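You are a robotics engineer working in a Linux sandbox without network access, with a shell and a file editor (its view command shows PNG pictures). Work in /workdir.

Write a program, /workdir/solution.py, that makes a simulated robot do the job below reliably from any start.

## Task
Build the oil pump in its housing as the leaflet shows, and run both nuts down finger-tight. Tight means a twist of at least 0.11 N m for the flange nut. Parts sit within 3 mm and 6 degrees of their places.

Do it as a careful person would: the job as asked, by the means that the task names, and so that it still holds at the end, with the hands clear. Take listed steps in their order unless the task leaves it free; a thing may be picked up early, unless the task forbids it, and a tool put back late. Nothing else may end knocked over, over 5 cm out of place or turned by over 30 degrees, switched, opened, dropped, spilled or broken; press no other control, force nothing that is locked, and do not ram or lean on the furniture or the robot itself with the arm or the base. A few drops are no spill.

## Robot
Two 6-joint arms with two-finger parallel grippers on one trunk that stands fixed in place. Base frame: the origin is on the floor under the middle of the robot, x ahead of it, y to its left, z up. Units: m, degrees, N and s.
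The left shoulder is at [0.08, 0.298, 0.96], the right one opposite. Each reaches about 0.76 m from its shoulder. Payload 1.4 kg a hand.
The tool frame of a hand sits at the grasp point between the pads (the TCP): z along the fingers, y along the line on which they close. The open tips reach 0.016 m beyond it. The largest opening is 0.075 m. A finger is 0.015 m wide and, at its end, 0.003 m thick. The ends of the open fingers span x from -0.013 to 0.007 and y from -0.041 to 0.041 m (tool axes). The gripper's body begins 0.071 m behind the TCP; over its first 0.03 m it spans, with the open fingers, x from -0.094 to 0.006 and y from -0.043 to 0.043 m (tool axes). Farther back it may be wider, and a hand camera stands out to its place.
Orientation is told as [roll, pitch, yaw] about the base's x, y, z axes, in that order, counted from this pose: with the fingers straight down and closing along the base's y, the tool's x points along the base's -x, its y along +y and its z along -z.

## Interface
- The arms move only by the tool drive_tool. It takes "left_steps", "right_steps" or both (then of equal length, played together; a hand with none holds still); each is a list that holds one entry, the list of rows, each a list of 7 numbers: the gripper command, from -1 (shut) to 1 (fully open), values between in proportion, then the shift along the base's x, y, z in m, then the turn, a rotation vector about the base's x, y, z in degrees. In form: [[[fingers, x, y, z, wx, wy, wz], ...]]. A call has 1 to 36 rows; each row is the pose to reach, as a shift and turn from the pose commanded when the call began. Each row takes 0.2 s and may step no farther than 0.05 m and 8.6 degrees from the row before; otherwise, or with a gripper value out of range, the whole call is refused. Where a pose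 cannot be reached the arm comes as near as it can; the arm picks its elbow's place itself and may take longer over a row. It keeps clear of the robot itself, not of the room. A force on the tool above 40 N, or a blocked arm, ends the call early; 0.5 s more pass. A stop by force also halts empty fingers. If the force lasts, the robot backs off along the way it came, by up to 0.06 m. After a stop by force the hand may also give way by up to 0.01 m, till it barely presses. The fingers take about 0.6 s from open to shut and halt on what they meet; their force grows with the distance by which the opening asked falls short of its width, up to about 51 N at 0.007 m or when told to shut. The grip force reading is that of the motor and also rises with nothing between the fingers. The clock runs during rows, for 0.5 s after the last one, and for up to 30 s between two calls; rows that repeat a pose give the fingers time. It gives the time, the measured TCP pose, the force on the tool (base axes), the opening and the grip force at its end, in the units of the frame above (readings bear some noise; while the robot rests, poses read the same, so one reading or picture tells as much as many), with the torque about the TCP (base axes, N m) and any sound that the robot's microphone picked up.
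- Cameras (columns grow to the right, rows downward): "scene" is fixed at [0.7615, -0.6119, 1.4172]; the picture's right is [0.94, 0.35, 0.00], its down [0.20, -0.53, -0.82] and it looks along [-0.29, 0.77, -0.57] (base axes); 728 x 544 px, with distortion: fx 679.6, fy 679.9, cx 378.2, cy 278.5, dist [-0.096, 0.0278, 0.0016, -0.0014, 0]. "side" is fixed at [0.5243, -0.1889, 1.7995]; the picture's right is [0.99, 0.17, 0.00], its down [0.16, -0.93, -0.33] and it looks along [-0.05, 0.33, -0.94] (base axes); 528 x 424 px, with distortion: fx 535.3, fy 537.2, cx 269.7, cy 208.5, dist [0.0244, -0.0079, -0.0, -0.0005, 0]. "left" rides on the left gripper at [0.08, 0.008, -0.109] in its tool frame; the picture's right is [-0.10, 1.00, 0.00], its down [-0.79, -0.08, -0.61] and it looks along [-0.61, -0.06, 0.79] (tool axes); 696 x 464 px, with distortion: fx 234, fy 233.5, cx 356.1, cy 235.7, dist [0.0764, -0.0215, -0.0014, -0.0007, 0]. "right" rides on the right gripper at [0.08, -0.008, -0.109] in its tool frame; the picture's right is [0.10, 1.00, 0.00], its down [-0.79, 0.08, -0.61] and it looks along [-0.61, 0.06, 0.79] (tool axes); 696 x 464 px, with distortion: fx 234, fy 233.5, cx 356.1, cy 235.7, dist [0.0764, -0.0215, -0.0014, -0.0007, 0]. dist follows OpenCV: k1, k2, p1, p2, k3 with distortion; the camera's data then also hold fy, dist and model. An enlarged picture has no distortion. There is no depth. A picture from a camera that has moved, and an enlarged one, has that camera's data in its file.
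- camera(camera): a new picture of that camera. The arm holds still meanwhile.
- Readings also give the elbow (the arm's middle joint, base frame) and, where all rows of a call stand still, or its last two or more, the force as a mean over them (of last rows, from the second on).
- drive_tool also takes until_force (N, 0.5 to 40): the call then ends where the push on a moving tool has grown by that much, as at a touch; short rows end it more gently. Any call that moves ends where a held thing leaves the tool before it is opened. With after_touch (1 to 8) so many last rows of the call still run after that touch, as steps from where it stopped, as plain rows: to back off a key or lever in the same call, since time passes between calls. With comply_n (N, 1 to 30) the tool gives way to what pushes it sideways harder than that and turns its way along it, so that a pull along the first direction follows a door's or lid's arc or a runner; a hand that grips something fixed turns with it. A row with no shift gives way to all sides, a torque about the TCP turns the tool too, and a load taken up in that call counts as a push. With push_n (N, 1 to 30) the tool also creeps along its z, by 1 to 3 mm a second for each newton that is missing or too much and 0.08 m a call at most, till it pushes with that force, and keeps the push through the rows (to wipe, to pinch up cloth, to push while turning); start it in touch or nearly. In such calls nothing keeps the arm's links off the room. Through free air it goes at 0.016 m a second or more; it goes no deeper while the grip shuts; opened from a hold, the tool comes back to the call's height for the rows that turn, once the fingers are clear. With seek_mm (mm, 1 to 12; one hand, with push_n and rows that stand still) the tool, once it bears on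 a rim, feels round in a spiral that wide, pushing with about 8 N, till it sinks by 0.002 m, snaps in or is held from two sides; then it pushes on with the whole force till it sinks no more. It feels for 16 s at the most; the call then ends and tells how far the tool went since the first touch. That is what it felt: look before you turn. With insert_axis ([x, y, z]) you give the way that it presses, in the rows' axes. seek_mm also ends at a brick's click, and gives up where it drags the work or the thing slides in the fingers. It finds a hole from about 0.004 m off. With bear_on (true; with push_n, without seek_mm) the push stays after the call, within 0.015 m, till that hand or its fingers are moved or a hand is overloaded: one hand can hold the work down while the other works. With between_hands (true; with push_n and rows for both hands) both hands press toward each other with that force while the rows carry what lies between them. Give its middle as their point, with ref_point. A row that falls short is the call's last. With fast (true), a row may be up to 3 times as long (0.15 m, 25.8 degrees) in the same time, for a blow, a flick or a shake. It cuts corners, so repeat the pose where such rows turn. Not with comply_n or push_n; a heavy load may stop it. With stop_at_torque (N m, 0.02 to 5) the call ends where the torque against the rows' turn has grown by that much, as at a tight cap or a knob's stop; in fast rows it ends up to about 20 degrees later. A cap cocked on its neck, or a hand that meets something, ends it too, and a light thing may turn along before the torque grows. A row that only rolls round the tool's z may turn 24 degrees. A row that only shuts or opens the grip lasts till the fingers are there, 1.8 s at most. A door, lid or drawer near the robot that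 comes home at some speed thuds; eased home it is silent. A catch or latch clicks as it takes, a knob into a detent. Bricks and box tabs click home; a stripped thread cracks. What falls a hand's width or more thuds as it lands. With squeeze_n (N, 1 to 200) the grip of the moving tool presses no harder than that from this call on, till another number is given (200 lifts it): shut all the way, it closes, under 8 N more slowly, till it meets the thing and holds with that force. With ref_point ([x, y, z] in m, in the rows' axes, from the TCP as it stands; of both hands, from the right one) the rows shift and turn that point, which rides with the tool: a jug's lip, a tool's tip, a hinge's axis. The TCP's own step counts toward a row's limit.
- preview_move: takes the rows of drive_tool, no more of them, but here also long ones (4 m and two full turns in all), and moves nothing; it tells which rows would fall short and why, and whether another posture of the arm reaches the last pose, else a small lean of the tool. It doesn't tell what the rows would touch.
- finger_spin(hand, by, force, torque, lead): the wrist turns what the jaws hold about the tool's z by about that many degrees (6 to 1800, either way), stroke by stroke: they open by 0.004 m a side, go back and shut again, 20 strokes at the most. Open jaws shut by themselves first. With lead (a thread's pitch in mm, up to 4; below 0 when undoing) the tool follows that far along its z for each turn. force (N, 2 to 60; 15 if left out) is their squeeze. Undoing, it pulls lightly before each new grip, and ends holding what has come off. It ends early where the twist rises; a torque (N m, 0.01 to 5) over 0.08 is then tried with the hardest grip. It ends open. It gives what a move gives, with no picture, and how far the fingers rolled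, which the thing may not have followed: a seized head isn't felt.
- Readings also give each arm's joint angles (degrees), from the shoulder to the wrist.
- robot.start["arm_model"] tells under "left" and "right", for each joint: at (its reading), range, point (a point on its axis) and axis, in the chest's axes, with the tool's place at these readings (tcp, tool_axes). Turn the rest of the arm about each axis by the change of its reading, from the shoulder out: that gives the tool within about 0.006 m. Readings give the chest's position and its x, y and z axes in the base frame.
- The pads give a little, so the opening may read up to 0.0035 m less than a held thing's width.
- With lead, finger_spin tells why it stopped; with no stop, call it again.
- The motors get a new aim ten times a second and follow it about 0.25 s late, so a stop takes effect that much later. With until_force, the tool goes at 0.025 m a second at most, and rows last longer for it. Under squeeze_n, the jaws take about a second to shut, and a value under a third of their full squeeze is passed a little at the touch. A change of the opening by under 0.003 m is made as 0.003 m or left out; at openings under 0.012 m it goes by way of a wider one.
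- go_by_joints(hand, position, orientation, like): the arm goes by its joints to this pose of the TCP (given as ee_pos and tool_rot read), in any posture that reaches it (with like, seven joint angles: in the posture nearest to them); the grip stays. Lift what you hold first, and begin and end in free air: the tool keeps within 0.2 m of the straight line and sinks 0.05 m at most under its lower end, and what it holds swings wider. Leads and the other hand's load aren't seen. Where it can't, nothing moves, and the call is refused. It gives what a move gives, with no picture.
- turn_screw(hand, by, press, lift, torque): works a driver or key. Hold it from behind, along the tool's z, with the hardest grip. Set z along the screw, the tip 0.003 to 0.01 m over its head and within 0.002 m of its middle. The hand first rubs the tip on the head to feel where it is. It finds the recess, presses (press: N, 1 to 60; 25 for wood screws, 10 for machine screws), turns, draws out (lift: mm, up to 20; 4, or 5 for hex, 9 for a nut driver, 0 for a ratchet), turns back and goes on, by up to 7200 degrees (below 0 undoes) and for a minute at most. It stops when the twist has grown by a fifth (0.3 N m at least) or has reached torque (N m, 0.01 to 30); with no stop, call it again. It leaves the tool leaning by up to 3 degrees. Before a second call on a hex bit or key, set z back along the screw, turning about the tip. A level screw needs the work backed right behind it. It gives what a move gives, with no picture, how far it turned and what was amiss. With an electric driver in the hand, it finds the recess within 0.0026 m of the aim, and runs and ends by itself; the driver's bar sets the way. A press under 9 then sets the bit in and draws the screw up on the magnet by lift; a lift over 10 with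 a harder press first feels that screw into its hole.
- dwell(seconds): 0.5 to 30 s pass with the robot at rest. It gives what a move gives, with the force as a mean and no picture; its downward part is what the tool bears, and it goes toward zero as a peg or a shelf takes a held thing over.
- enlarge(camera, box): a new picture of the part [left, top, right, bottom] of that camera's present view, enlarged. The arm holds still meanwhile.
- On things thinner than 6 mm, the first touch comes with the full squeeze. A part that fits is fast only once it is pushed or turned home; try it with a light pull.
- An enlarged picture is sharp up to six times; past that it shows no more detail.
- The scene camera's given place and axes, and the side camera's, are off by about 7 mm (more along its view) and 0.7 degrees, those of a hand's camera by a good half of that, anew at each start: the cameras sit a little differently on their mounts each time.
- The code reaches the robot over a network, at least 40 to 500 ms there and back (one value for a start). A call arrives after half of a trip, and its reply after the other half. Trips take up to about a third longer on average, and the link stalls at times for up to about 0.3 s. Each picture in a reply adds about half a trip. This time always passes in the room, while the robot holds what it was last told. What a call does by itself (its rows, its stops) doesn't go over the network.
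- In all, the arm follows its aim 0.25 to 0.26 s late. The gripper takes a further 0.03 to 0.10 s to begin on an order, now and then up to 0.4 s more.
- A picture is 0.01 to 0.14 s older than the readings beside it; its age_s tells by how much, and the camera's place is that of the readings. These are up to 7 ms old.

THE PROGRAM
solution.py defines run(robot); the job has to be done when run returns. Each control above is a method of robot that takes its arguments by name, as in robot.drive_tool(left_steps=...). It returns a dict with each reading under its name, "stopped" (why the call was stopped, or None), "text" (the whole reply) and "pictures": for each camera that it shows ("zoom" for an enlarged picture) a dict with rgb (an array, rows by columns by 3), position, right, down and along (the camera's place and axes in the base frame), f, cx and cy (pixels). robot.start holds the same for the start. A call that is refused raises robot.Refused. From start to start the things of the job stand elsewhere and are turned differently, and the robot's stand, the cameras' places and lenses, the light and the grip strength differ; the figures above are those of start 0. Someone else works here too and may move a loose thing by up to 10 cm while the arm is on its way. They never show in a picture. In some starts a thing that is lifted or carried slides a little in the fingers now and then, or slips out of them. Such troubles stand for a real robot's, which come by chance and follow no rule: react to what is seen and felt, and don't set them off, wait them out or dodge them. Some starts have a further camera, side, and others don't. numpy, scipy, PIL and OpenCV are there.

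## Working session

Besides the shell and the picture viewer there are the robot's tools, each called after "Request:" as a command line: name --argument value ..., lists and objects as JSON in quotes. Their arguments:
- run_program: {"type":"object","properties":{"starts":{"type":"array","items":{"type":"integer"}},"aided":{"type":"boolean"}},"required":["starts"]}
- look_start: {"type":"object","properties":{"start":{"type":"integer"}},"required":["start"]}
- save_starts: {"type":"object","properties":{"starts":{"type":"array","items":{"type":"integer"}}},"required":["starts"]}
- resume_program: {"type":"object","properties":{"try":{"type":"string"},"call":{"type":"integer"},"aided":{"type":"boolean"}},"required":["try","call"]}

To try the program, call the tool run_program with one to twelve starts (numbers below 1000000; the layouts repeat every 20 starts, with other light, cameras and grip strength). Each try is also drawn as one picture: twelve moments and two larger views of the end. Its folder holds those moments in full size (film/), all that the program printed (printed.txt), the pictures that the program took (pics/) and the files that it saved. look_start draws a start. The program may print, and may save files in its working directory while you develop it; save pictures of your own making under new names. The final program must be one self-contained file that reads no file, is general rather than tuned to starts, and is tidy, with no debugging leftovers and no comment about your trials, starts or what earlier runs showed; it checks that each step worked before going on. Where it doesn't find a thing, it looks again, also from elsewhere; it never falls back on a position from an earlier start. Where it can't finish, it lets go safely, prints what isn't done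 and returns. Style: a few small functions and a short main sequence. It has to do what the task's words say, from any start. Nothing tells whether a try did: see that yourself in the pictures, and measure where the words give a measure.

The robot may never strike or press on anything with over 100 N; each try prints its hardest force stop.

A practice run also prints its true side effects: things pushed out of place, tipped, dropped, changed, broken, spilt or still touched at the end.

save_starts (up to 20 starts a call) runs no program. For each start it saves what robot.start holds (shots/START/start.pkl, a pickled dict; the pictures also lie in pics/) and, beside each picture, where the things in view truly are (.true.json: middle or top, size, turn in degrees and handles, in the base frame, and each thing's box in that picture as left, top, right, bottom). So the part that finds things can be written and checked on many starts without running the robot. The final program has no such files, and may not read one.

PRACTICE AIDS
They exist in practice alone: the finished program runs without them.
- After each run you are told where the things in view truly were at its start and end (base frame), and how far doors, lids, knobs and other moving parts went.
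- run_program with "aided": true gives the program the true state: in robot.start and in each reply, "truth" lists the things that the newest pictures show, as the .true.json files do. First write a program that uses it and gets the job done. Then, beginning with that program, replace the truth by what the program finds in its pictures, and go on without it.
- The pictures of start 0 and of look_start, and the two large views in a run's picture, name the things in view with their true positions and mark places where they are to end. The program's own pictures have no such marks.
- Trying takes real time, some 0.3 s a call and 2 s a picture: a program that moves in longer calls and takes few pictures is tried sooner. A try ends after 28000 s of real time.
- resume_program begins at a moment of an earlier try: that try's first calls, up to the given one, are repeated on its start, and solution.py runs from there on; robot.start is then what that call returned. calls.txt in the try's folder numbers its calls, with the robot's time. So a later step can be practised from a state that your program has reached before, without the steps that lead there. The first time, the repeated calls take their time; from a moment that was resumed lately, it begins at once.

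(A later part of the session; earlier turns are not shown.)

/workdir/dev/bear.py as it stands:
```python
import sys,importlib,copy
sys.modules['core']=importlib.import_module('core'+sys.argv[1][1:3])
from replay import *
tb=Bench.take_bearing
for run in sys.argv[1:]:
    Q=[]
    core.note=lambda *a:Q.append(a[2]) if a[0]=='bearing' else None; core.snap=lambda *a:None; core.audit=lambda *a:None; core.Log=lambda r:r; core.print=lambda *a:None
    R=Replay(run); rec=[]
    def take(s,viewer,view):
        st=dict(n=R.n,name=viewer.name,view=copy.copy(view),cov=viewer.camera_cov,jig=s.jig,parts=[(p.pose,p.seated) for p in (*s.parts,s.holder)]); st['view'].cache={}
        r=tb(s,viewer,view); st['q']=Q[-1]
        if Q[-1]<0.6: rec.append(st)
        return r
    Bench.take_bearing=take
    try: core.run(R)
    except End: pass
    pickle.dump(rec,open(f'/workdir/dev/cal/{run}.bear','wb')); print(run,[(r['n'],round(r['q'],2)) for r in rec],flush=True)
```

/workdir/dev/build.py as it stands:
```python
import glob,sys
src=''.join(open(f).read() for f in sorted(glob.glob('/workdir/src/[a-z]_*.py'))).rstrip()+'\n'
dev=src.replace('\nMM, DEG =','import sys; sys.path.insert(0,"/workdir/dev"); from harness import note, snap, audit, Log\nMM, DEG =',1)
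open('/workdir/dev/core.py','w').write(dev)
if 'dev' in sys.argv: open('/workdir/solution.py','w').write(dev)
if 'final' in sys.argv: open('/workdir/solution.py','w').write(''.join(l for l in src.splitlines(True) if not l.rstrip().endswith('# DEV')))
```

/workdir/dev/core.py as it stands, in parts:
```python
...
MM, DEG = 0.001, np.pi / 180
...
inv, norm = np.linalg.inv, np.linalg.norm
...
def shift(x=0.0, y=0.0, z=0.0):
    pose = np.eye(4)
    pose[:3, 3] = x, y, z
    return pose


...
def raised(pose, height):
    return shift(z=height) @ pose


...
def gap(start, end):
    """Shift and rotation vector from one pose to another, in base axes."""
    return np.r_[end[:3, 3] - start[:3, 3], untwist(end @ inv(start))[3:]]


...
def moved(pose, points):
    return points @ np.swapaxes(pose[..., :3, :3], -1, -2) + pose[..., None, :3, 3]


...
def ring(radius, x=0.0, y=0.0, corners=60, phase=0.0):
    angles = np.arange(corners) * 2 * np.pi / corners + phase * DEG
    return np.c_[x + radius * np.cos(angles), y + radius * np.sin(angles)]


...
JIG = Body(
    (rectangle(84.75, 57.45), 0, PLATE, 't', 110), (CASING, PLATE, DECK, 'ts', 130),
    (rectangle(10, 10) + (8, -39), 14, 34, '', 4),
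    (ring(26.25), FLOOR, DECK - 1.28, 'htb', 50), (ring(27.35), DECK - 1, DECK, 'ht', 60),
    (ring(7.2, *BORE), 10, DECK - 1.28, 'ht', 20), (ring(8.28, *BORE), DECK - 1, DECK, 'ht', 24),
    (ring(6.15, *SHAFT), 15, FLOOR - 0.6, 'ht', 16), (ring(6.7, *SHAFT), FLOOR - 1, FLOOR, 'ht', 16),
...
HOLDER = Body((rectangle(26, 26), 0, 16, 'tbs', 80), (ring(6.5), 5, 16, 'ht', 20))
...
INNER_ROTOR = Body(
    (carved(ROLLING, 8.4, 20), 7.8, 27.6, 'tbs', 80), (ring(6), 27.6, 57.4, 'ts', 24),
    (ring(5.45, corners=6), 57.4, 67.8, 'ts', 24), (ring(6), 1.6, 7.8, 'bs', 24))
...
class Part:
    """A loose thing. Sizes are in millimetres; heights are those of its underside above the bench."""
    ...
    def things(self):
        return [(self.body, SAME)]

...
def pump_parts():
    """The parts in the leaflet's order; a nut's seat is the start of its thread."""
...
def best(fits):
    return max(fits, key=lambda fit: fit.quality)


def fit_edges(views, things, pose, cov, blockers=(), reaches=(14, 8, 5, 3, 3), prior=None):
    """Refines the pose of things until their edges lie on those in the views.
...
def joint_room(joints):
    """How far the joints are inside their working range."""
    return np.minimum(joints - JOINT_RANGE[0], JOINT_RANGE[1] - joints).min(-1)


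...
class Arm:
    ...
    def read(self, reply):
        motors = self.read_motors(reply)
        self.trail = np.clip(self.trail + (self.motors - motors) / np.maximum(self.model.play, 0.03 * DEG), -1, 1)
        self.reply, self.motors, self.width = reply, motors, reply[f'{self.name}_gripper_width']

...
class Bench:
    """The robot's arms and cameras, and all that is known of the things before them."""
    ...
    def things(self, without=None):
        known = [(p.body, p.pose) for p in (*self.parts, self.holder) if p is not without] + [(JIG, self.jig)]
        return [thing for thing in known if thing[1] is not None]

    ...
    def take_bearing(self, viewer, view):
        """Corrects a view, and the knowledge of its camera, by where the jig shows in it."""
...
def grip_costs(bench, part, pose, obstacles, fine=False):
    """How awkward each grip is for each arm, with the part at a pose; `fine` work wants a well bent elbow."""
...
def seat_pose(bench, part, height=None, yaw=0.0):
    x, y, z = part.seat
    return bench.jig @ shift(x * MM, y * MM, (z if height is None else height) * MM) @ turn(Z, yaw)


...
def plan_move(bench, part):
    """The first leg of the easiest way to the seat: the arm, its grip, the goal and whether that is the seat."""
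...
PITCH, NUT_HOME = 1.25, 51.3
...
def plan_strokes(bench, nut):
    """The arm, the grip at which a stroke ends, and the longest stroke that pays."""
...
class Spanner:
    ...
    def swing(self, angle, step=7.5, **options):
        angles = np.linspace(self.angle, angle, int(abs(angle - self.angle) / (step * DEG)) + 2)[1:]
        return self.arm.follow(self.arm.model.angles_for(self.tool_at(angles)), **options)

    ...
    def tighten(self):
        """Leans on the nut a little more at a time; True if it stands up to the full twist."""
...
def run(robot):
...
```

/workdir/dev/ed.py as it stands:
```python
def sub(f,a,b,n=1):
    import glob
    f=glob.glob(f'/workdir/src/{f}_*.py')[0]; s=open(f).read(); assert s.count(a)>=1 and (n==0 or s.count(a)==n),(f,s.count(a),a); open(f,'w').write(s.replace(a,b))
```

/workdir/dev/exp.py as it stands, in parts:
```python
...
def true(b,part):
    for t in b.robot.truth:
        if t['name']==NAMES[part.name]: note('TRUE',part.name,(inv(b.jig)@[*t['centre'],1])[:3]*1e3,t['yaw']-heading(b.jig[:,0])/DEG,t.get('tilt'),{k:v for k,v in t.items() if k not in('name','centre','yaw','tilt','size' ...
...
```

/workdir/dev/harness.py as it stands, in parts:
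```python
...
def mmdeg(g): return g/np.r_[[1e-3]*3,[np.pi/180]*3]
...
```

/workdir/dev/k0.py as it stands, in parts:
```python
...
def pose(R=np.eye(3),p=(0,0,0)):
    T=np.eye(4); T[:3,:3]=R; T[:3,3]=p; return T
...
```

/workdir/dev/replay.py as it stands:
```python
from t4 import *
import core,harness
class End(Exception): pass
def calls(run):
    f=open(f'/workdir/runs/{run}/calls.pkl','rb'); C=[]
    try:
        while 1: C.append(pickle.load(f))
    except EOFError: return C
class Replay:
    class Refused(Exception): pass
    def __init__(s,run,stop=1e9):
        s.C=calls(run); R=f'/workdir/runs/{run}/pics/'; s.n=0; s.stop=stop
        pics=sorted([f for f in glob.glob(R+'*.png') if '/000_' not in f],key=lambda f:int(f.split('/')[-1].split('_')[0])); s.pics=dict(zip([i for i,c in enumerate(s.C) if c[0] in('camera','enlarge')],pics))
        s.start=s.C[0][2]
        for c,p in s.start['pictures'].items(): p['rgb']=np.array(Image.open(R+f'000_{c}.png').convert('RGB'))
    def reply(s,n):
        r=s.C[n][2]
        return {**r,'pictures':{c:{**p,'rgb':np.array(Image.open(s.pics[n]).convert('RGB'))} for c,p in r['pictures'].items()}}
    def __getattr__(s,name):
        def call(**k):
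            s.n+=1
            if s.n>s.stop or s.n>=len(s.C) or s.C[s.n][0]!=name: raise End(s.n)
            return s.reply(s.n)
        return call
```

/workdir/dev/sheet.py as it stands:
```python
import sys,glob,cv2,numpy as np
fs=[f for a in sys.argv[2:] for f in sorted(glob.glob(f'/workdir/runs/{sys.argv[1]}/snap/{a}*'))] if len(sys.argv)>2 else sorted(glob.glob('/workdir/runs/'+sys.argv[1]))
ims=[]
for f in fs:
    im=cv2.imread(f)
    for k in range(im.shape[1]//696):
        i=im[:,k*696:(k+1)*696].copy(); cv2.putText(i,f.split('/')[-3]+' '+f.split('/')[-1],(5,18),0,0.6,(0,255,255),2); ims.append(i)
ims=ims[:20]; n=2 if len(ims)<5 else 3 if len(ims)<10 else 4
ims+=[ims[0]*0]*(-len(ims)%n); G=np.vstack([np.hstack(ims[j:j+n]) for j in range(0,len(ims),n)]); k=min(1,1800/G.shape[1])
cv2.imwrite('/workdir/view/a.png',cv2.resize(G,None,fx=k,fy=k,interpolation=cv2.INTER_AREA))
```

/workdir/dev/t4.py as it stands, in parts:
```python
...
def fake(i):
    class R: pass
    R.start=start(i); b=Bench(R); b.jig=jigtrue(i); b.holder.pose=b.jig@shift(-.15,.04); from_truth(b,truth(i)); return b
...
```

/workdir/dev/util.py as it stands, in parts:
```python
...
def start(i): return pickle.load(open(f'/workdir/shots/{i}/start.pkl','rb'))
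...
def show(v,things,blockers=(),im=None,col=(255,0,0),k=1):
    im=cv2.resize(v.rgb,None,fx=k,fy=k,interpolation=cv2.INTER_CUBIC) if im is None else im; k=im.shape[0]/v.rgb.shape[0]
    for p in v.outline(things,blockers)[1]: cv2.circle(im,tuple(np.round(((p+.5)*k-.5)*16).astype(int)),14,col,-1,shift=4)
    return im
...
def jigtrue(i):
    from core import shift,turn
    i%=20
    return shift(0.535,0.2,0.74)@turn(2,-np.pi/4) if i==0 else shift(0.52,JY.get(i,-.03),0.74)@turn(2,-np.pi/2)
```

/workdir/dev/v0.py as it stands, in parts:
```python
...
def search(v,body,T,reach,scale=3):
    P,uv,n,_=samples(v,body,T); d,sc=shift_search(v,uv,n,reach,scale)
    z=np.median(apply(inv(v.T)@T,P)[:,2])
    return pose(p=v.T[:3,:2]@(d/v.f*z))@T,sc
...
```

View /workdir/view/a.png

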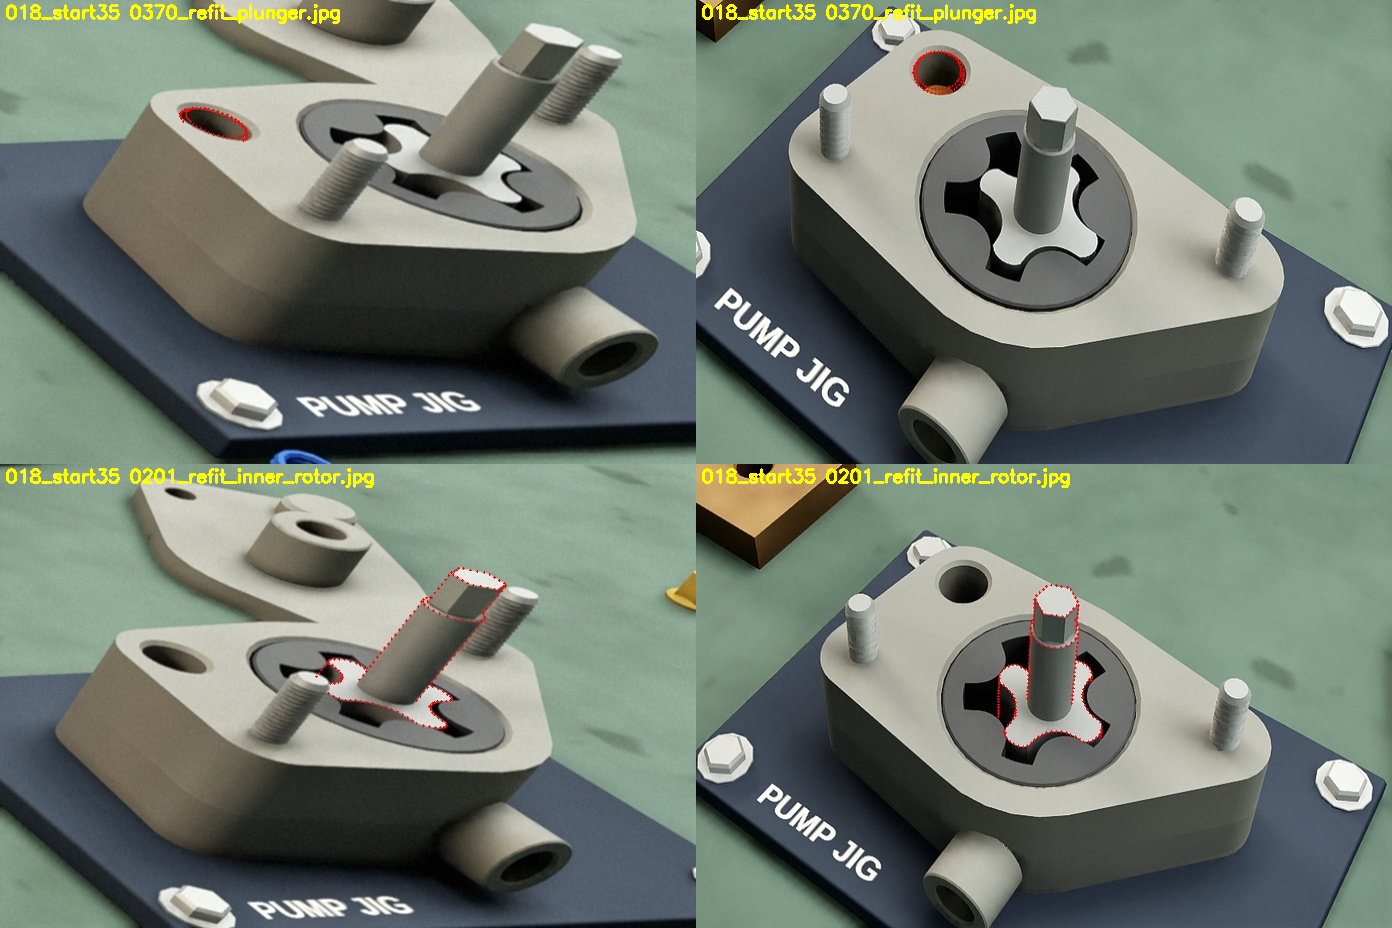

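```bash
cd /workdir/dev; cat > /tmp/mv.py <<'EOF'
import glob,re,numpy as np,pickle,json
for f in sorted(glob.glob('/workdir/runs/01[2-8]*/log.txt')):
    L=open(f).read().split('\n'); at={}; plan=None; pend=None; jig=None
    for l in L:
        m=re.search(r'recognise 107 .*\[\[(.*?)\]',l)
        if m: jig=np.array(eval(m[1]))[:2]
        m=re.search(r'AT ([a-z ]+) \[(.*?)\]',l)
        if m:
            p=np.array(eval(m[2]))[:2]
            if pend and m[1] in at and np.linalg.norm(p-at[m[1]])>10:
                a=np.radians(-45 if abs(jig[1]-200)<15 and '20/' in f or '40/' in f else -90); R=np.array([[np.cos(a),-np.sin(a)],[np.sin(a),np.cos(a)]])
                A,B=jig+R@at[m[1]],jig+R@p; d=lambda q:min(np.hypot(q[0]-60,q[1]-s) for s in(300,-300))
                print(f.split('/')[3],'going for',pend,'| moved',m[1],A.round(),B.round(),round(np.linalg.norm(A-B)),'dist',round(d(A)),round(d(B))); pend=None
            at[m[1]]=p
        m=re.search(r'plan ([a-z ]+) ',l)
        if m: plan=m[1]; pend=None
        if 'has been moved' in l: pend=plan
s=pickle.load(open('/workdir/shots/0/start.pkl','rb')); print([(j['range']) for j in s['arm_model']['left']['joints']] if 'joints' in s['arm_model']['left'] else s['arm_model']['left'].keys())
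D=[]
for i in range(20):
    seen={}
    for f in glob.glob(f'/workdir/shots/{i}/pics/*.true.json'):
        t=json.load(open(f)); t=t if isinstance(t,list) else t['things']
        for x in t:
            if 'middle' in x and any(k in x['name'] for k in('rotor','relief','pump cover','flange')): seen[(x['name'],round(x['middle'][0],2))]=x['middle']
    D+=[(round(min(np.hypot(m[0]-.06,m[1]-s) for s in(.3,-.3)),3),i,k[0],m[:2]) for k,m in seen.items()]
for d in sorted(D)[::-1][:10]: print(d)
print([d for d in sorted(D)[::-1] if d[2]=='outer rotor'][:6])
EOF
python /tmp/mv.py
```

```text
014_start14 going for first nut | moved first nut [ 402. -290.] [ 350. -324.] 63 dist 342 290
014_start5 going for plunger | moved plunger [332. 202.] [308. 122.] 84 dist 289 305
015_start17 going for outer rotor | moved outer rotor [424. -35.] [ 406. -112.] 79 dist 450 394
015_start26 going for spring | moved spring [403.  13.] [466.  33.] 65 dist 447 485
017_start25 going for outer rotor | moved outer rotor [ 326. -230.] [ 248. -193.] 86 dist 275 216
017_start40 going for outer rotor | moved outer rotor [545. 336.] [584. 301.] 52 dist 486 524
017_start47 going for spring | moved spring [555. 302.] [558. 357.] 55 dist 495 501
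018_start112 going for first nut | moved first nut [436.  -4.] [349.   9.] 88 dist 479 410
018_start32 going for plunger | moved plunger [520. 308.] [519. 367.] 59 dist 460 464
dict_keys(['at', 'range', 'point', 'axis', 'slides', 'tcp', 'tool_axes'])
[]
```

```bash
cd /workdir/dev; cat t4.py; cat > /tmp/mv2.py <<'EOF'
from t4 import *
s=pickle.load(open('/workdir/shots/0/start.pkl','rb')); print(s['arm_model']['left']['range'])
D=[]
for i in range(20):
    b=fake(i)
    D+=[(round(min(np.hypot(p.pose[0,3]-.06,p.pose[1,3]-s) for s in(.3,-.3)),3),i,p.name,p.pose[:2,3].round(3).tolist()) for p in b.parts if p.pose is not None]
for d in sorted(D)[::-1][:10]: print(d)
P=np.array([d[3] for d in D]); print(P.min(0),P.max(0))
EOF
PYTHONPATH=.:$PYTHONPATH python /tmp/mv2.py
```

```text
from util import *; from core import *
import time
from harness import NAMES
def from_truth(b,tr):
    tr=list(tr)
    for p in b.parts:
        c=sorted([t for t in tr if t['name']==NAMES[p.name]],key=lambda t:t['centre'][1])
        if c:
            t=c[0]; tr=[x for x in tr if x['centre']!=t['centre']]; p.pose=shift(*t['centre'][:2],t['foot_top_z'][0])@turn(Z,t['yaw']*DEG)
            if t.get('tilt',0)>45: p.pose=shift(*t['centre'])@turn(Z,np.pi)@turn(Y,np.pi/2)@turn(Z,np.pi/4)@shift(z=-.034)
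def fake(i):
    class R: pass
    R.start=start(i); b=Bench(R); b.jig=jigtrue(i); b.holder.pose=b.jig@shift(-.15,.04); from_truth(b,truth(i)); return b
if __name__=='__main__':
  import core; core.note=lambda *a:print(f'{a[1][:5]} {a[2]:.1f} {a[3][0]} {a[5]}'+('' if a[6] else f' via {a[7].round(2)}'),end=' | ')
  for i in range(20):
    b=fake(i); t=time.time(); print(i,end=' ')
    for p in b.parts:
        for k in range(4):
            try: _,_,p.pose,done=plan_move(b,p)
            except Trouble: break
            if done: break
        p.pose=seat_pose(b,p); p.seated=True
    print(round(time.time()-t,1))
[[-148.0, 173.0], [-88.0, 118.0], [0.0, 0.0], [2.0, 175.0], [-88.0, 88.0], [2.0, 178.0], [-118.0, 118.0]]
(np.float64(0.683), 0, 'cover', [0.679, 0.012])
(np.float64(0.669), 14, 'spring', [0.671, 0.027])
(np.float64(0.654), 2, 'second nut', [0.672, -0.068])
(np.float64(0.648), 4, 'spring', [0.661, 0.057])
(np.float64(0.643), 8, 'inner rotor', [0.669, -0.093])
(np.float64(0.639), 3, 'spring', [0.642, -0.037])
(np.float64(0.636), 11, 'cover', [0.625, 0.007])
(np.float64(0.634), 18, 'outer rotor', [0.628, 0.018])
(np.float64(0.632), 1, 'first nut', [0.654, -0.085])
(np.float64(0.629), 12, 'cover', [0.616, 0.006])
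[ 0.29 -0.39] [0.68 0.44]
```

```bash
cd /workdir/dev; for r in ../runs/01[5-8]*/log.txt; do awk -v r=$(echo $r | cut -d/ -f3) '/ stroke /{h=$4; a=$5; e=$6; w=$7; n++; if($7>0.013)k++} /tighten [0-9]/{t=$4} /DONE tighten/{printf "%s h%.2f %d->%d x%d w%.1f n%d/%d | ", (f++?"":r),h,a,e,t,w*1000,k,n; n=0;k=0} END{if(f)print ""}' $r; done
```

```text
015_start17 h51.56 120->104 x10 w12.0 n0/19 |  h51.51 122->112 x10 w12.0 n0/19 | 
015_start21 h51.48 120->107 x8 w12.1 n0/19 |  h51.57 121->95 x14 w12.1 n0/19 | 
015_start23 h51.27 180->128 x10 w12.0 n0/13 |  h51.56 179->133 x10 w12.0 n0/13 | 
015_start24 h51.64 178->129 x10 w12.0 n0/13 |  h51.59 180->134 x10 w12.0 n0/13 | 
015_start26 h51.18 120->100 x8 w12.2 n0/19 |  h51.51 120->104 x16 w12.2 n0/19 | 
015_start28 h51.66 121->99 x14 w12.1 n0/19 |  h51.58 119->100 x8 w12.0 n0/19 | 
015_start29 h51.53 179->125 x8 w12.0 n0/13 |  h51.49 179->142 x10 w12.0 n0/13 | 
015_start30 h51.66 180->120 x10 w12.0 n0/13 |  h51.57 180->135 x8 w12.0 n0/13 | 
015_start31 h51.51 120->88 x14 w12.1 n0/19 |  h51.74 180->120 x12 w12.1 n0/13 | 
017_start20 h51.68 120->103 x16 w11.9 n0/19 |  h51.56 180->155 x10 w11.9 n0/13 | 
017_start25 h51.65 120->100 x12 w12.2 n0/19 |  h51.68 120->63 x8 w12.0 n0/19 | 
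017_start31 h51.91 120->72 x16 w12.1 n0/19 |  h51.87 180->120 x12 w12.1 n0/13 | 
017_start33 h51.47 120->102 x10 w12.0 n0/19 |  h51.55 120->96 x16 w12.0 n0/19 | 
017_start34 h51.42 119->107 x12 w12.3 n2/19 |  h51.78 121->53 x14 w12.0 n0/19 | 
017_start36 h51.71 179->141 x8 w12.0 n0/13 |  h51.28 120->56 x12 w12.0 n0/19 | 
017_start38 h51.41 120->101 x14 w12.0 n0/19 |  h51.36 120->97 x8 w12.0 n0/19 | 
017_start39 h51.49 119->101 x10 w11.9 n0/19 |  h51.42 160->160 x2 w11.9 n0/19 | 
017_start40 h52.30 120->109 x8 w12.0 n0/19 |  h51.93 179->151 x12 w12.0 n0/13 | 
017_start47 h51.62 120->110 x8 w11.9 n0/19 |  h51.84 180->143 x12 w11.9 n0/13 | 
018_start112 h52.26 123->48 x2 w14.4 n5/18 |  h51.34 119->96 x14 w12.0 n0/19 | 
018_start114 h51.42 120->95 x12 w12.0 n0/19 |  h51.52 120->109 x12 w12.2 n0/19 | 
018_start118 h50.47 120->101 x12 w12.2 n0/19 |  h50.04 121->96 x14 w12.2 n0/19 | 
018_start32 h52.31 121->49 x2 w14.5 n3/17 |  h51.42 119->106 x10 w12.0 n0/19 | 
```

```bash
cd /workdir/dev; ./lg 017_start39 806 862 "vote|spots|AT |lag|travel|TEXT|bearing|refit" | cut -c1-80 | head -50;  ./lg 018_start118 500 720 "vote|spots|AT |lag|travel|TEXT" | grep -B8 -A0 "DONE tighten the f" | cut -c1-100; grep -B1 "DONE fit the cover" ../runs/018_start118/log.txt; grep "refit first" ../runs/018_start118/log.txt | tail -22 | head -6
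```

```text
[806 1683] strokes 5.7404 0 180 336 24
[816 1706] tighten 2 161.8635 [0.18, 0.04, 0.41] 0.0119
[817 1707] tighten 4 160.9329 [0.11, 0.04, 0.57] 0.0119
[817 1707] stroke 51.822 162.2415 160.9329 0.0119
[826 1718] strokes 5.7406 0 180 336 24
[839 1746] tighten 2 160.5522 [0.28, 0.1, 0.42] 0.0119
[840 1747] tighten 4 159.6283 [0.14, 0.08, 0.59] 0.0119
[840 1747] stroke 51.8175 160.8758 159.6283 0.0119
[849 1758] strokes 5.7381 0 180 336 24
[859 1781] tighten 2 160.0832 [0.12, 0.07, 0.45] 0.0119
[859 1781] stroke 51.4165 160.4238 160.0832 0.0119
[861 1782] DONE tighten the second nut
[564 1338] tighten 6 107.1128 [0.09, 0.0, 0.38] 0.0122
[565 1340] tighten 8 105.0626 [0.05, 0.05, 0.35] 0.0122
[566 1341] tighten 10 103.1568 [0.06, 0.1, 0.37] 0.0122
[567 1342] tighten 12 101.3774 [0.04, 0.12, 0.43] 0.0122
[567 1342] stroke 50.4678 120.3383 101.3774 0.0122
[572 1350] bearing left 0.3801 [ 1.9  -2.49 -3.07  1.88  0.51 -0.87]
[572 1350] bearing right 0.5906 [-1.99  0.2   1.75  0.02  0.69 -0.23]
[572 1350] refit first nut [0.93] [ 0.18  0.68  1.14 -0.11 -0.99  2.12]
[572 1350] DONE tighten the first nut
[347 743] refit cover [0.35 0.74] [ 1.07  1.04 -1.56  0.23 -0.88 -0.12]
[347 743] DONE fit the cover
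[387 832] refit first nut [0.9] [ 0.06  0.05  0.57  0.15 -0.68 -1.32]
[454 982] refit first nut [0.52] [ 0.54 -0.02 -1.52  0.02  0.15 -6.76]
[460 993] refit first nut [0.88] [ 0.18 -0.15  0.19  0.11  0.21  3.65]
[467 1013] refit first nut [] [ 0.  0.  0. -0. -0. -0.]
[472 1030] refit first nut [] [ 0.  0.  0. -0.  0. -0.]
[477 1048] refit first nut [] [ 0.  0.  0.  0.  0. -0.]
```

```bash
cd /workdir/dev; cat > /tmp/e4.py <<'EOF'
from ed import sub
sub('c',"if len(points) >= 20:","if len(points) >= 12:")
sub('b',"(ring(6.2), 0, 20.1, 't', 40))","(ring(6.2), 0, 20.1, 't', 80))")
sub('c',"""    starts = pose, shift(*np.linalg.solve(stiffness, pull)) @ pose
    return best(fit_edges(views, things, start, cov, blockers, (20, 12, 7, 4, 3), pose) for start in starts)
""","""    slid, near, far = shift(*np.linalg.solve(stiffness, pull)) @ pose, (6, 4, 3), (20, 12, 7, 4, 3)
    return best(fit_edges(views, things, start, cov, blockers, reaches, pose)
                for start, reaches in ((pose, near), (pose, far), (slid, far)))
""")
sub('h',"TILTS = np.arange(-42, 67, 6)","TILTS = np.r_[-42:42:6, 42:64:3]")
sub('h',"""    room = np.minimum(joint_room(angles), joint_room(higher))
""","""    room = np.minimum(joint_room(angles), joint_room(higher)) + 2 * DEG
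""")
sub('h',"cost = (3 * np.exp(-room","cost = (4.2 * np.exp(-room")
sub('j',"""    costs = grip_costs(bench, nut, seat_pose(bench, nut, NUT_HOME + 5), bench.obstacles(nut), fine=True)
""","""    shaft = moved(raised(bench.parts[1].pose, 7 * MM), INNER_ROTOR.skin)
    obstacles = cKDTree(np.vstack([bench.obstacles(nut).data, shaft]))
    costs = grip_costs(bench, nut, seat_pose(bench, nut, NUT_HOME + 5), obstacles, fine=True)
""")
sub('j',"range(2, 17, 2)","range(2, 21, 2)")
sub('j','''        """Turns the nut on by one stroke; True once it is tight."""''','''        """Turns the nut on by one stroke; True if it was tight almost from the start."""''')
sub('j',"""            return self.swing(0, 3.5 if nearly_home else 7.5, free=False, stop_at_torque=0.15) and self.tighten()
""","""            stopped = self.swing(0, 3.5 if nearly_home else 7.5, free=False, stop_at_torque=0.15)
            return stopped and self.tighten() and start - self.angle < 30 * DEG
""")
sub('j',"for _ in range(25))","for _ in range(45))")
EOF
PYTHONPATH=.:$PYTHONPATH python /tmp/e4.py && python build.py dev
cat > /tmp/st.py <<'EOF'
from t4 import *
import core
core.note=lambda *a:print(*[round(x,1) if isinstance(x,float) else x for x in a[1:6]],end=' | ')
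for i in 0,12,11,14,3,16:
    for dx in 0,0.006,0.012:
        b=fake(i); b.jig=shift(dx)@b.jig; print(i,b.jig[:2,3].round(3),end=' ')
        if i==0: c=b.parts[4]; c.pose=shift(dx)@c.pose; plan_move(b,c)
        for p in b.parts: p.pose=seat_pose(b,p); p.seated=True
        for p in b.parts[-2:]: plan_strokes(b,p)
        print()
print(sorted({tuple(jigtrue(i)[:2,3].round(2).tolist()) for i in range(20)}))
EOF
PYTHONPATH=.:$PYTHONPATH python /tmp/st.py
cat > refits.py <<'EOF'
import sys,importlib,copy
old=importlib.import_module('core'+sys.argv[1][1:3]); new=importlib.import_module('core'); sys.modules['core']=old
from replay import *
rf=Bench.refit; R=Replay(sys.argv[1],int(sys.argv[-1]))
old.note=lambda *a:None; old.snap=lambda *a:None; old.audit=lambda *a:None; old.Log=lambda r:r; old.print=lambda *a:None; new.snap=old.snap
def refit(s,views,part,cov,reach):
    if str(R.n) in sys.argv[2:]:
        pose,body=part.pose,part.body; part.body={p.name:p.body for p in new.pump_parts()}[part.name]; print(R.n,end=' '); new.Bench.refit(s,views,part,cov,reach); part.pose,part.body=pose,body
    return rf(s,views,part,cov,reach)
Bench.refit=refit
try: old.run(R)
except End: pass
EOF
export OMP_NUM_THREADS=1; python refits.py 018_start118 347 & python refits.py 018_start35 370; wait
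```

```text
0 [0.54 0.2 ] cover 7.7 left 300 51 | 7.7 0 120 336 30 | 5.6 0 180 306 24 | 
0 [0.54 0.2 ] cover 8.4 left 300 51 | 7.9 0 120 336 30 | 5.7 0 180 306 24 | 
0 [0.55 0.2 ] cover 10.7 left 294 51 | 8.2 0 120 336 30 | 5.7 0 180 306 24 | 
12 [0.52 0.07] 8.5 0 120 0 36 | 6.0 0 180 342 24 | 
12 [0.53 0.07] 9.7 1 120 66 51 | 6.1 0 180 342 24 | 
12 [0.53 0.07] 10.2 1 120 66 54 | 6.2 0 180 342 24 | 
11 [0.52 0.02] 8.3 1 120 66 36 | 6.6 0 180 336 24 | 
11 [0.53 0.02] 8.7 1 120 60 36 | 7.1 0 180 336 18 | 
11 [0.53 0.02] 9.2 1 120 66 45 | 7.3 0 120 6 30 | 
14 [ 0.52 -0.03] 7.5 1 120 60 30 | 7.5 0 120 0 36 | 
14 [ 0.53 -0.03] 7.6 1 120 60 30 | 7.5 0 120 0 36 | 
14 [ 0.53 -0.03] 7.8 1 120 60 30 | 7.6 0 120 0 36 | 
3 [ 0.52 -0.13] 6.3 1 180 18 24 | 6.3 1 180 30 24 | 
3 [ 0.53 -0.13] 6.5 1 180 18 24 | 6.5 1 180 30 24 | 
3 [ 0.53 -0.13] 7.0 1 180 18 18 | 7.0 1 180 30 18 | 
16 [ 0.52 -0.08] 7.2 1 120 54 30 | 7.4 1 120 66 30 | 
16 [ 0.53 -0.08] 7.3 1 120 54 30 | 7.4 1 120 66 36 | 
16 [ 0.53 -0.08] 7.4 1 120 54 30 | 7.5 1 120 66 36 | 
[(0.52, -0.13), (0.52, -0.08), (0.52, -0.03), (0.52, 0.02), (0.52, 0.07), (0.54, 0.2)]
347 refit cover [0.35 0.74] [ 1.07  1.04 -1.56  0.23 -0.88 -0.12]
370 refit plunger [1.] [ 0.08 -0.07  0.2   0.17  0.43 -0.56]
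```

```bash
cd /workdir/dev; ./lg 018_start118 338 356 "vote|spots|AT |lag|TEXT"; python sheet.py 018_start118 0347; grep -h -B3 "DONE fit the cover" ../runs/01[78]*/log.txt | grep -v "DONE\|--" | cut -d']' -f2- | cut -c1-46 | paste - - - 
```

```text
[338 722] down 0.008 0 [ 0.41  0.11 -7.33  0.02 -0.   -0.03] [9.2, 2.9, -0.4]
[339 724] down 0.004 0 [ 0.75  0.28 -3.14  0.01  0.02 -0.03] [-8.7, -3.9, -2.7]
[340 726] down 0.0 0 [-0.48 -0.3  -1.84 -0.05  0.14 -0.03] [-5.1, -2.9, -2.3]
[343 736] travel left 0.84 [ 0.32  0.7   0.1   0.05 -0.07 -0.05]
[345 743] travel right 0.84 [-0.12  0.21 -5.58 -0.12  0.89 -0.16]
[347 743] bearing left 0.5536 [ 2.76 -2.82  3.2   0.49 -0.42 -0.5 ]
[347 743] bearing right 0.7331 [-0.62  0.79  0.36  0.07  0.    0.11]
[347 743] refit cover [0.35 0.74] [ 1.07  1.04 -1.56  0.23 -0.88 -0.12]
[347 743] DONE fit the cover
[348 751] travel right 0.84 [-1.96  0.3  -6.95  0.7   1.47 -0.1 ]
[353 753] bearing left 0.7321 [ 1.7  -5.54 -5.73  0.86  0.87 -0.5 ]
[353 753] bearing right 0.7053 [-2.17 -0.06  0.29 -0.08  0.05  0.01]
[353 753] plan first nut 2.6781 right 30 30 True [ 0.53 -0.07  0.8 ]
[356 769] travel right 0.84 [-2.54 -1.1  -3.6  -0.53  0.21  0.08]
 bearing left 0.8196 [ 0.24 -0.91  0.    0.   	 bearing right 0.9688 [ 0.54  0.89 -0.48 -0.03	 refit cover [0.78] [-0.75 -0.05 -0.07  0.03 -
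 bearing left 0.8634 [ 0.68 -1.44 -0.96  0.38 	 bearing right 0.7423 [-0.46  0.07  0.32 -0.  	 refit cover [0.8  0.78] [-0.41 -0.69 -0.02  0
 bearing left 0.8077 [-0.31 -0.53  0.34 -0.   	 bearing right 0.6842 [-1.17  2.16  0.37  0.02	 refit cover [0.79 0.75] [-0.74 -0.57  0.01 -0
 bearing left 0.7808 [ 0.52 -0.78 -0.63  0.   	 bearing right 0.7095 [-2.86  2.67  1.27  0.  	 refit cover [0.78 0.74] [-0.15 -0.66 -0.05 -0
 bearing left 0.8546 [ 0.08 -0.16 -0.15  0.03 	 bearing right 0.7209 [-0.22  1.17  0.51  0.08	 refit cover [0.83 0.72] [-0.77 -0.13 -0.   -0
 bearing left 0.9182 [ 0.97 -1.87 -0.18  0.23 	 bearing right 0.7229 [ 1.21  0.08  1.55  0.12	 refit cover [0.83 0.71] [-0.42 -0.   -0.02  0
 bearing left 0.9214 [ 1.16 -1.07 -0.82  0.2  	 bearing right 0.7571 [-1.18  2.61  0.1   0.11	 refit cover [0.81 0.72] [-0.31  0.17 -0.19  0
 bearing left 0.3523 [ 0.85 -1.76  1.26 -0.01 	 bearing right 0.627 [-0.08  0.93  0.74  0.04 	 refit cover [0.75] [-0.53 -0.5  -0.13  0.08 -
 bearing left 0.7344 [-0.44 -0.35  0.01  0.   	 bearing right 0.8042 [-0.06  0.87 -0.15 -0.05	 refit cover [0.81 0.73] [-0.22 -0.65 -0.12 -0
 bearing left 0.7753 [ 0.17 -1.16  0.22 -0.01 	 bearing right 0.9714 [ 0.42  0.6  -0.48 -0.12	 refit cover [0.79] [-0.56  0.77  0.26  0.06 -
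 bearing left 0.8766 [ 0.19 -0.19 -0.14  0.02 	 bearing right 0.7449 [ 0.51  0.71  0.48  0.07	 refit cover [0.8  0.73] [ 0.12 -0.39  0.   -0
 bearing left 0.8545 [ 0.68 -1.08 -0.88 -0.06 	 bearing right 0.696 [ 0.18  0.49  0.25 -0.16 	 refit cover [0.84 0.74] [-0.77 -0.45 -0.02  0
 bearing left 0.8679 [0.05 1.25 0.23 0.18 0.13	 bearing right 0.6838 [-1.29 -1.34  1.49 -0.06	 refit cover [0.81 0.71] [-0.28 -0.51 -0.02 -0
 bearing left 0.5536 [ 2.76 -2.82  3.2   0.49 	 bearing right 0.7331 [-0.62  0.79  0.36  0.07	 refit cover [0.35 0.74] [ 1.07  1.04 -1.56  0
 bearing left 0.8095 [ 0.59 -0.87 -0.7  -0.04 	 bearing right 0.6907 [-0.79  0.36  1.94 -0.13	 refit cover [0.78 0.75] [-0.57 -0.46 -0.03 -0
```

View /workdir/view/a.png

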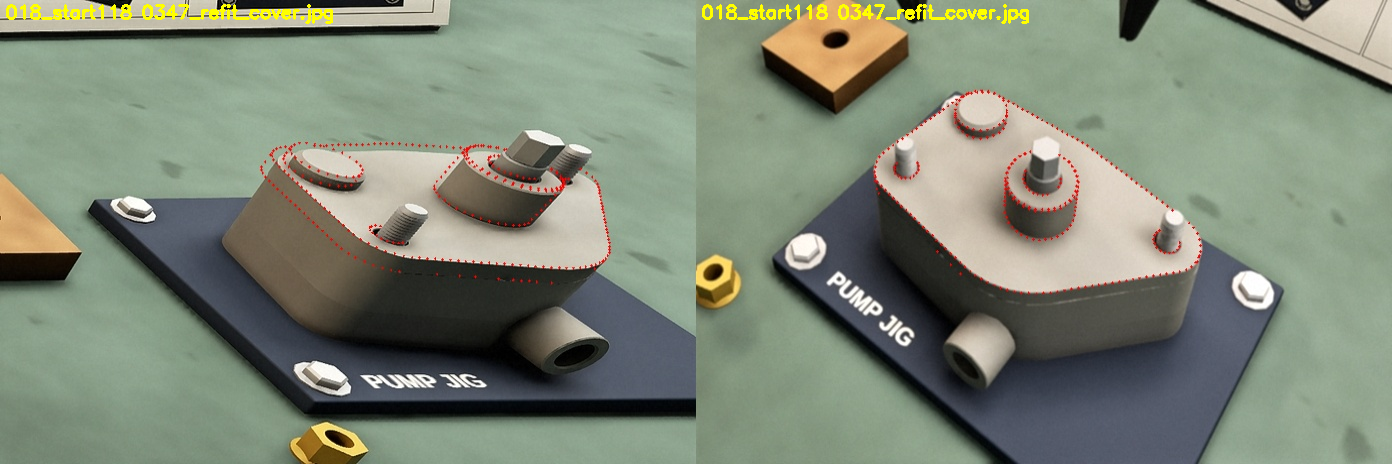

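```bash
cd /workdir/dev; export OMP_NUM_THREADS=1 OPENBLAS_NUM_THREADS=1; sed -i 's/R=Replay(run); rec=\[\]/R=Replay(run,int(os.environ.get("STOP",1e9))); rec=[]/; s/^import sys,importlib,copy/import sys,importlib,copy,os/' bear.py; STOP=353 python bear.py 018_start118 &
cat > bear3.py <<'EOF'
import sys,pickle,glob,time
import core
from core import *
import harness
def bench_of(st):
    b=Bench.__new__(Bench); b.parts,b.holder=pump_parts(),Part('holder',HOLDER,'wood',90); b.jig=st['jig']
    for p,(pose,s) in zip((*b.parts,b.holder),st['parts']): p.pose,p.seated=pose,s
    return b
for f in sorted(glob.glob(f'cal/{sys.argv[1]}*.bear')):
    S=pickle.load(open(f,'rb')); S=[s for s in S if 0<s['q']<0.56]
    for st in S[::max(1,len(S)//4)]:
        class V: name=st['name']; camera_cov=st['cov']; correct=lambda *a:None
        t=time.time(); core.note=lambda *a:print(f[4:-5],st['n'],round(st['q'],2),round(a[2],2),harness.mmdeg(a[3]),round(time.time()-t,2))
        bench_of(st).take_bearing(V,st['view'])
EOF
python bear3.py 017; wait; python bear3.py 018
```

```text
017_start32 431 0.15 0.91 [-7.19  0.73  1.66 -0.13  0.17 -0.16] 0.19
017_start32 980 0.21 0.51 [-6.97 -2.26  4.38 -0.15 -0.85 -0.59] 0.27
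017_start32 1071 0.23 0.39 [-3.63  2.23  3.22  0.08 -0.9  -0.43] 0.33
017_start32 1237 0.19 0.55 [-7.04 -3.18  4.6  -0.39 -0.7  -0.84] 0.33
017_start32 1363 0.49 0.6 [ 1.28  1.18 -0.92 -0.08  0.01 -0.59] 0.34
017_start34 63 0.45 0.88 [-6.17 -5.19 -1.59 -0.14  1.19 -0.67] 0.19
017_start34 665 0.25 0.71 [-4.66 -2.78  2.34  0.08 -0.18 -0.46] 0.3
017_start34 703 0.25 0.7 [-4.63 -3.1   2.22  0.09 -0.05 -0.52] 0.28
017_start34 737 0.24 0.72 [-4.8  -2.77  2.11  0.12 -0.1  -0.47] 0.27
017_start34 775 0.24 0.73 [-4.98 -3.29  2.41  0.08 -0.19 -0.42] 0.25
017_start38 63 0.43 0.77 [-11.55   6.36  -6.35   0.3    2.17   0.94] 0.19
017_start38 196 0.44 0.9 [ 2.96 -6.4  -1.9  -0.08 -0.13 -0.4 ] 0.26
017_start38 209 0.5 0.86 [ 2.94 -6.28 -1.89 -0.07 -0.1  -0.39] 0.25
017_start38 227 0.27 0.92 [  7.52 -10.65  -6.25   0.6   -0.17  -0.74] 0.25
017_start38 336 0.35 0.54 [ 2.32 -4.2  -1.23  0.42  0.02 -0.89] 0.22
017_start38 400 0.34 0.8 [ 1.33 -1.66 -1.28  0.    0.02 -0.05] 0.27
017_start39 150 0.55 1.0 [ 1.18  2.07 -1.03 -0.13  0.1   0.11] 0.24
017_start39 662 0.53 0.57 [ 0.75  1.13 -0.67 -0.15 -0.27 -0.17] 0.38
017_start39 718 0.51 0.54 [ 0.67 -0.57  0.04 -0.29 -0.37 -0.38] 0.41
017_start39 775 0.54 0.54 [ 0.62 -0.81  0.19 -0.25 -0.22 -0.14] 0.41
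017_start39 842 0.53 0.56 [ 0.77  0.92 -0.74 -0.06 -0.14  0.06] 0.39
017_start40 446 0.26 0.79 [-0.39  0.79 -0.75 -0.42  0.37  0.03] 0.38
017_start40 474 0.41 0.73 [-0.68  1.03 -0.52 -0.47  0.2   0.14] 0.39
017_start47 549 0.56 0.61 [-0.43 -0.79 -0.2  -0.11  0.24  0.02] 0.39
017_start47 579 0.56 0.62 [ 0.42 -1.43  0.1  -0.13  0.18  0.02] 0.39
017_start47 634 0.55 0.66 [-0.68 -1.01  0.43  0.15  0.03  0.1 ] 0.38
018_start118 [(37, 0.26), (121, 0.0), (347, 0.55)]
018_start118 37 0.26 0.26 [ 8.19 -9.76  2.65  0.71 -1.55 -0.16] 0.11
018_start118 347 0.55 0.55 [ 2.76 -2.82  3.2   0.49 -0.42 -0.5 ] 0.2
```

```bash
cd /workdir/dev; cat > bear4.py <<'EOF'
import sys,pickle,glob,time,cv2
import core
from core import *
from util import show
import harness
def bench_of(st):
    b=Bench.__new__(Bench); b.parts,b.holder=pump_parts(),Part('holder',HOLDER,'wood',90); b.jig=st['jig']
    for p,(pose,s) in zip((*b.parts,b.holder),st['parts']): p.pose,p.seated=pose,s
    return b
fe=core.fit_edges; F=[]
def spy(*a,**k): f=fe(*a,**k); F.append(f); print(a[5],harness.mmdeg(gap(b.jig,a[2])),round(f.quality,2),harness.mmdeg(gap(b.jig,f.pose))); return f
core.fit_edges=spy; core.note=lambda *a:None; ims=[]
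for st in pickle.load(open('cal/018_start118.bear','rb')):
    if st['n']==121: continue
    class V: name=st['name']; camera_cov=st['cov']; correct=lambda *a:None
    b=bench_of(st); P=st['view'].pose; b.take_bearing(V,st['view']); st['view'].pose=P
    bl=[t for t in b.things() if t[0] is not JIG]
    ims.append(np.hstack([cv2.resize(show(st['view'],[(JIG,p)],bl),(696,464))[...,::-1] for p in (b.jig,F[-1].pose)]))
cv2.imwrite('/workdir/view/a.png',np.vstack(ims))
EOF
python bear4.py
```

```text
(6, 4, 3) [0. 0. 0. 0. 0. 0.] 0.08 [-0.92  2.22  2.16 -0.08 -0.16 -0.12]
(20, 12, 7, 4, 3) [0. 0. 0. 0. 0. 0.] 0.13 [ 1.5  -7.81 -2.84  0.11  0.27 -0.02]
(20, 12, 7, 4, 3) [ 7.18 -5.56  9.51  0.    0.    0.  ] 0.16 [ 7.08 -9.16  5.67  0.26 -0.27  0.09]
(12, 8, 5, 3, 2) [ 7.08 -9.16  5.67  0.26 -0.27  0.09] 0.26 [ 8.19 -9.76  2.65  0.71 -1.55 -0.16]
(6, 4, 3) [0. 0. 0. 0. 0. 0.] 0.36 [-0.5   1.14  1.31 -0.53 -0.32 -0.31]
(20, 12, 7, 4, 3) [0. 0. 0. 0. 0. 0.] 0.36 [-0.54  1.22  1.37 -0.51 -0.31 -0.32]
(20, 12, 7, 4, 3) [ 2.18 -1.7   4.26  0.    0.    0.  ] 0.57 [ 2.3  -2.31  3.72  0.4  -0.37 -0.45]
(12, 8, 5, 3, 2) [ 2.3  -2.31  3.72  0.4  -0.37 -0.45] 0.55 [ 2.76 -2.82  3.2   0.49 -0.42 -0.5 ]
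```

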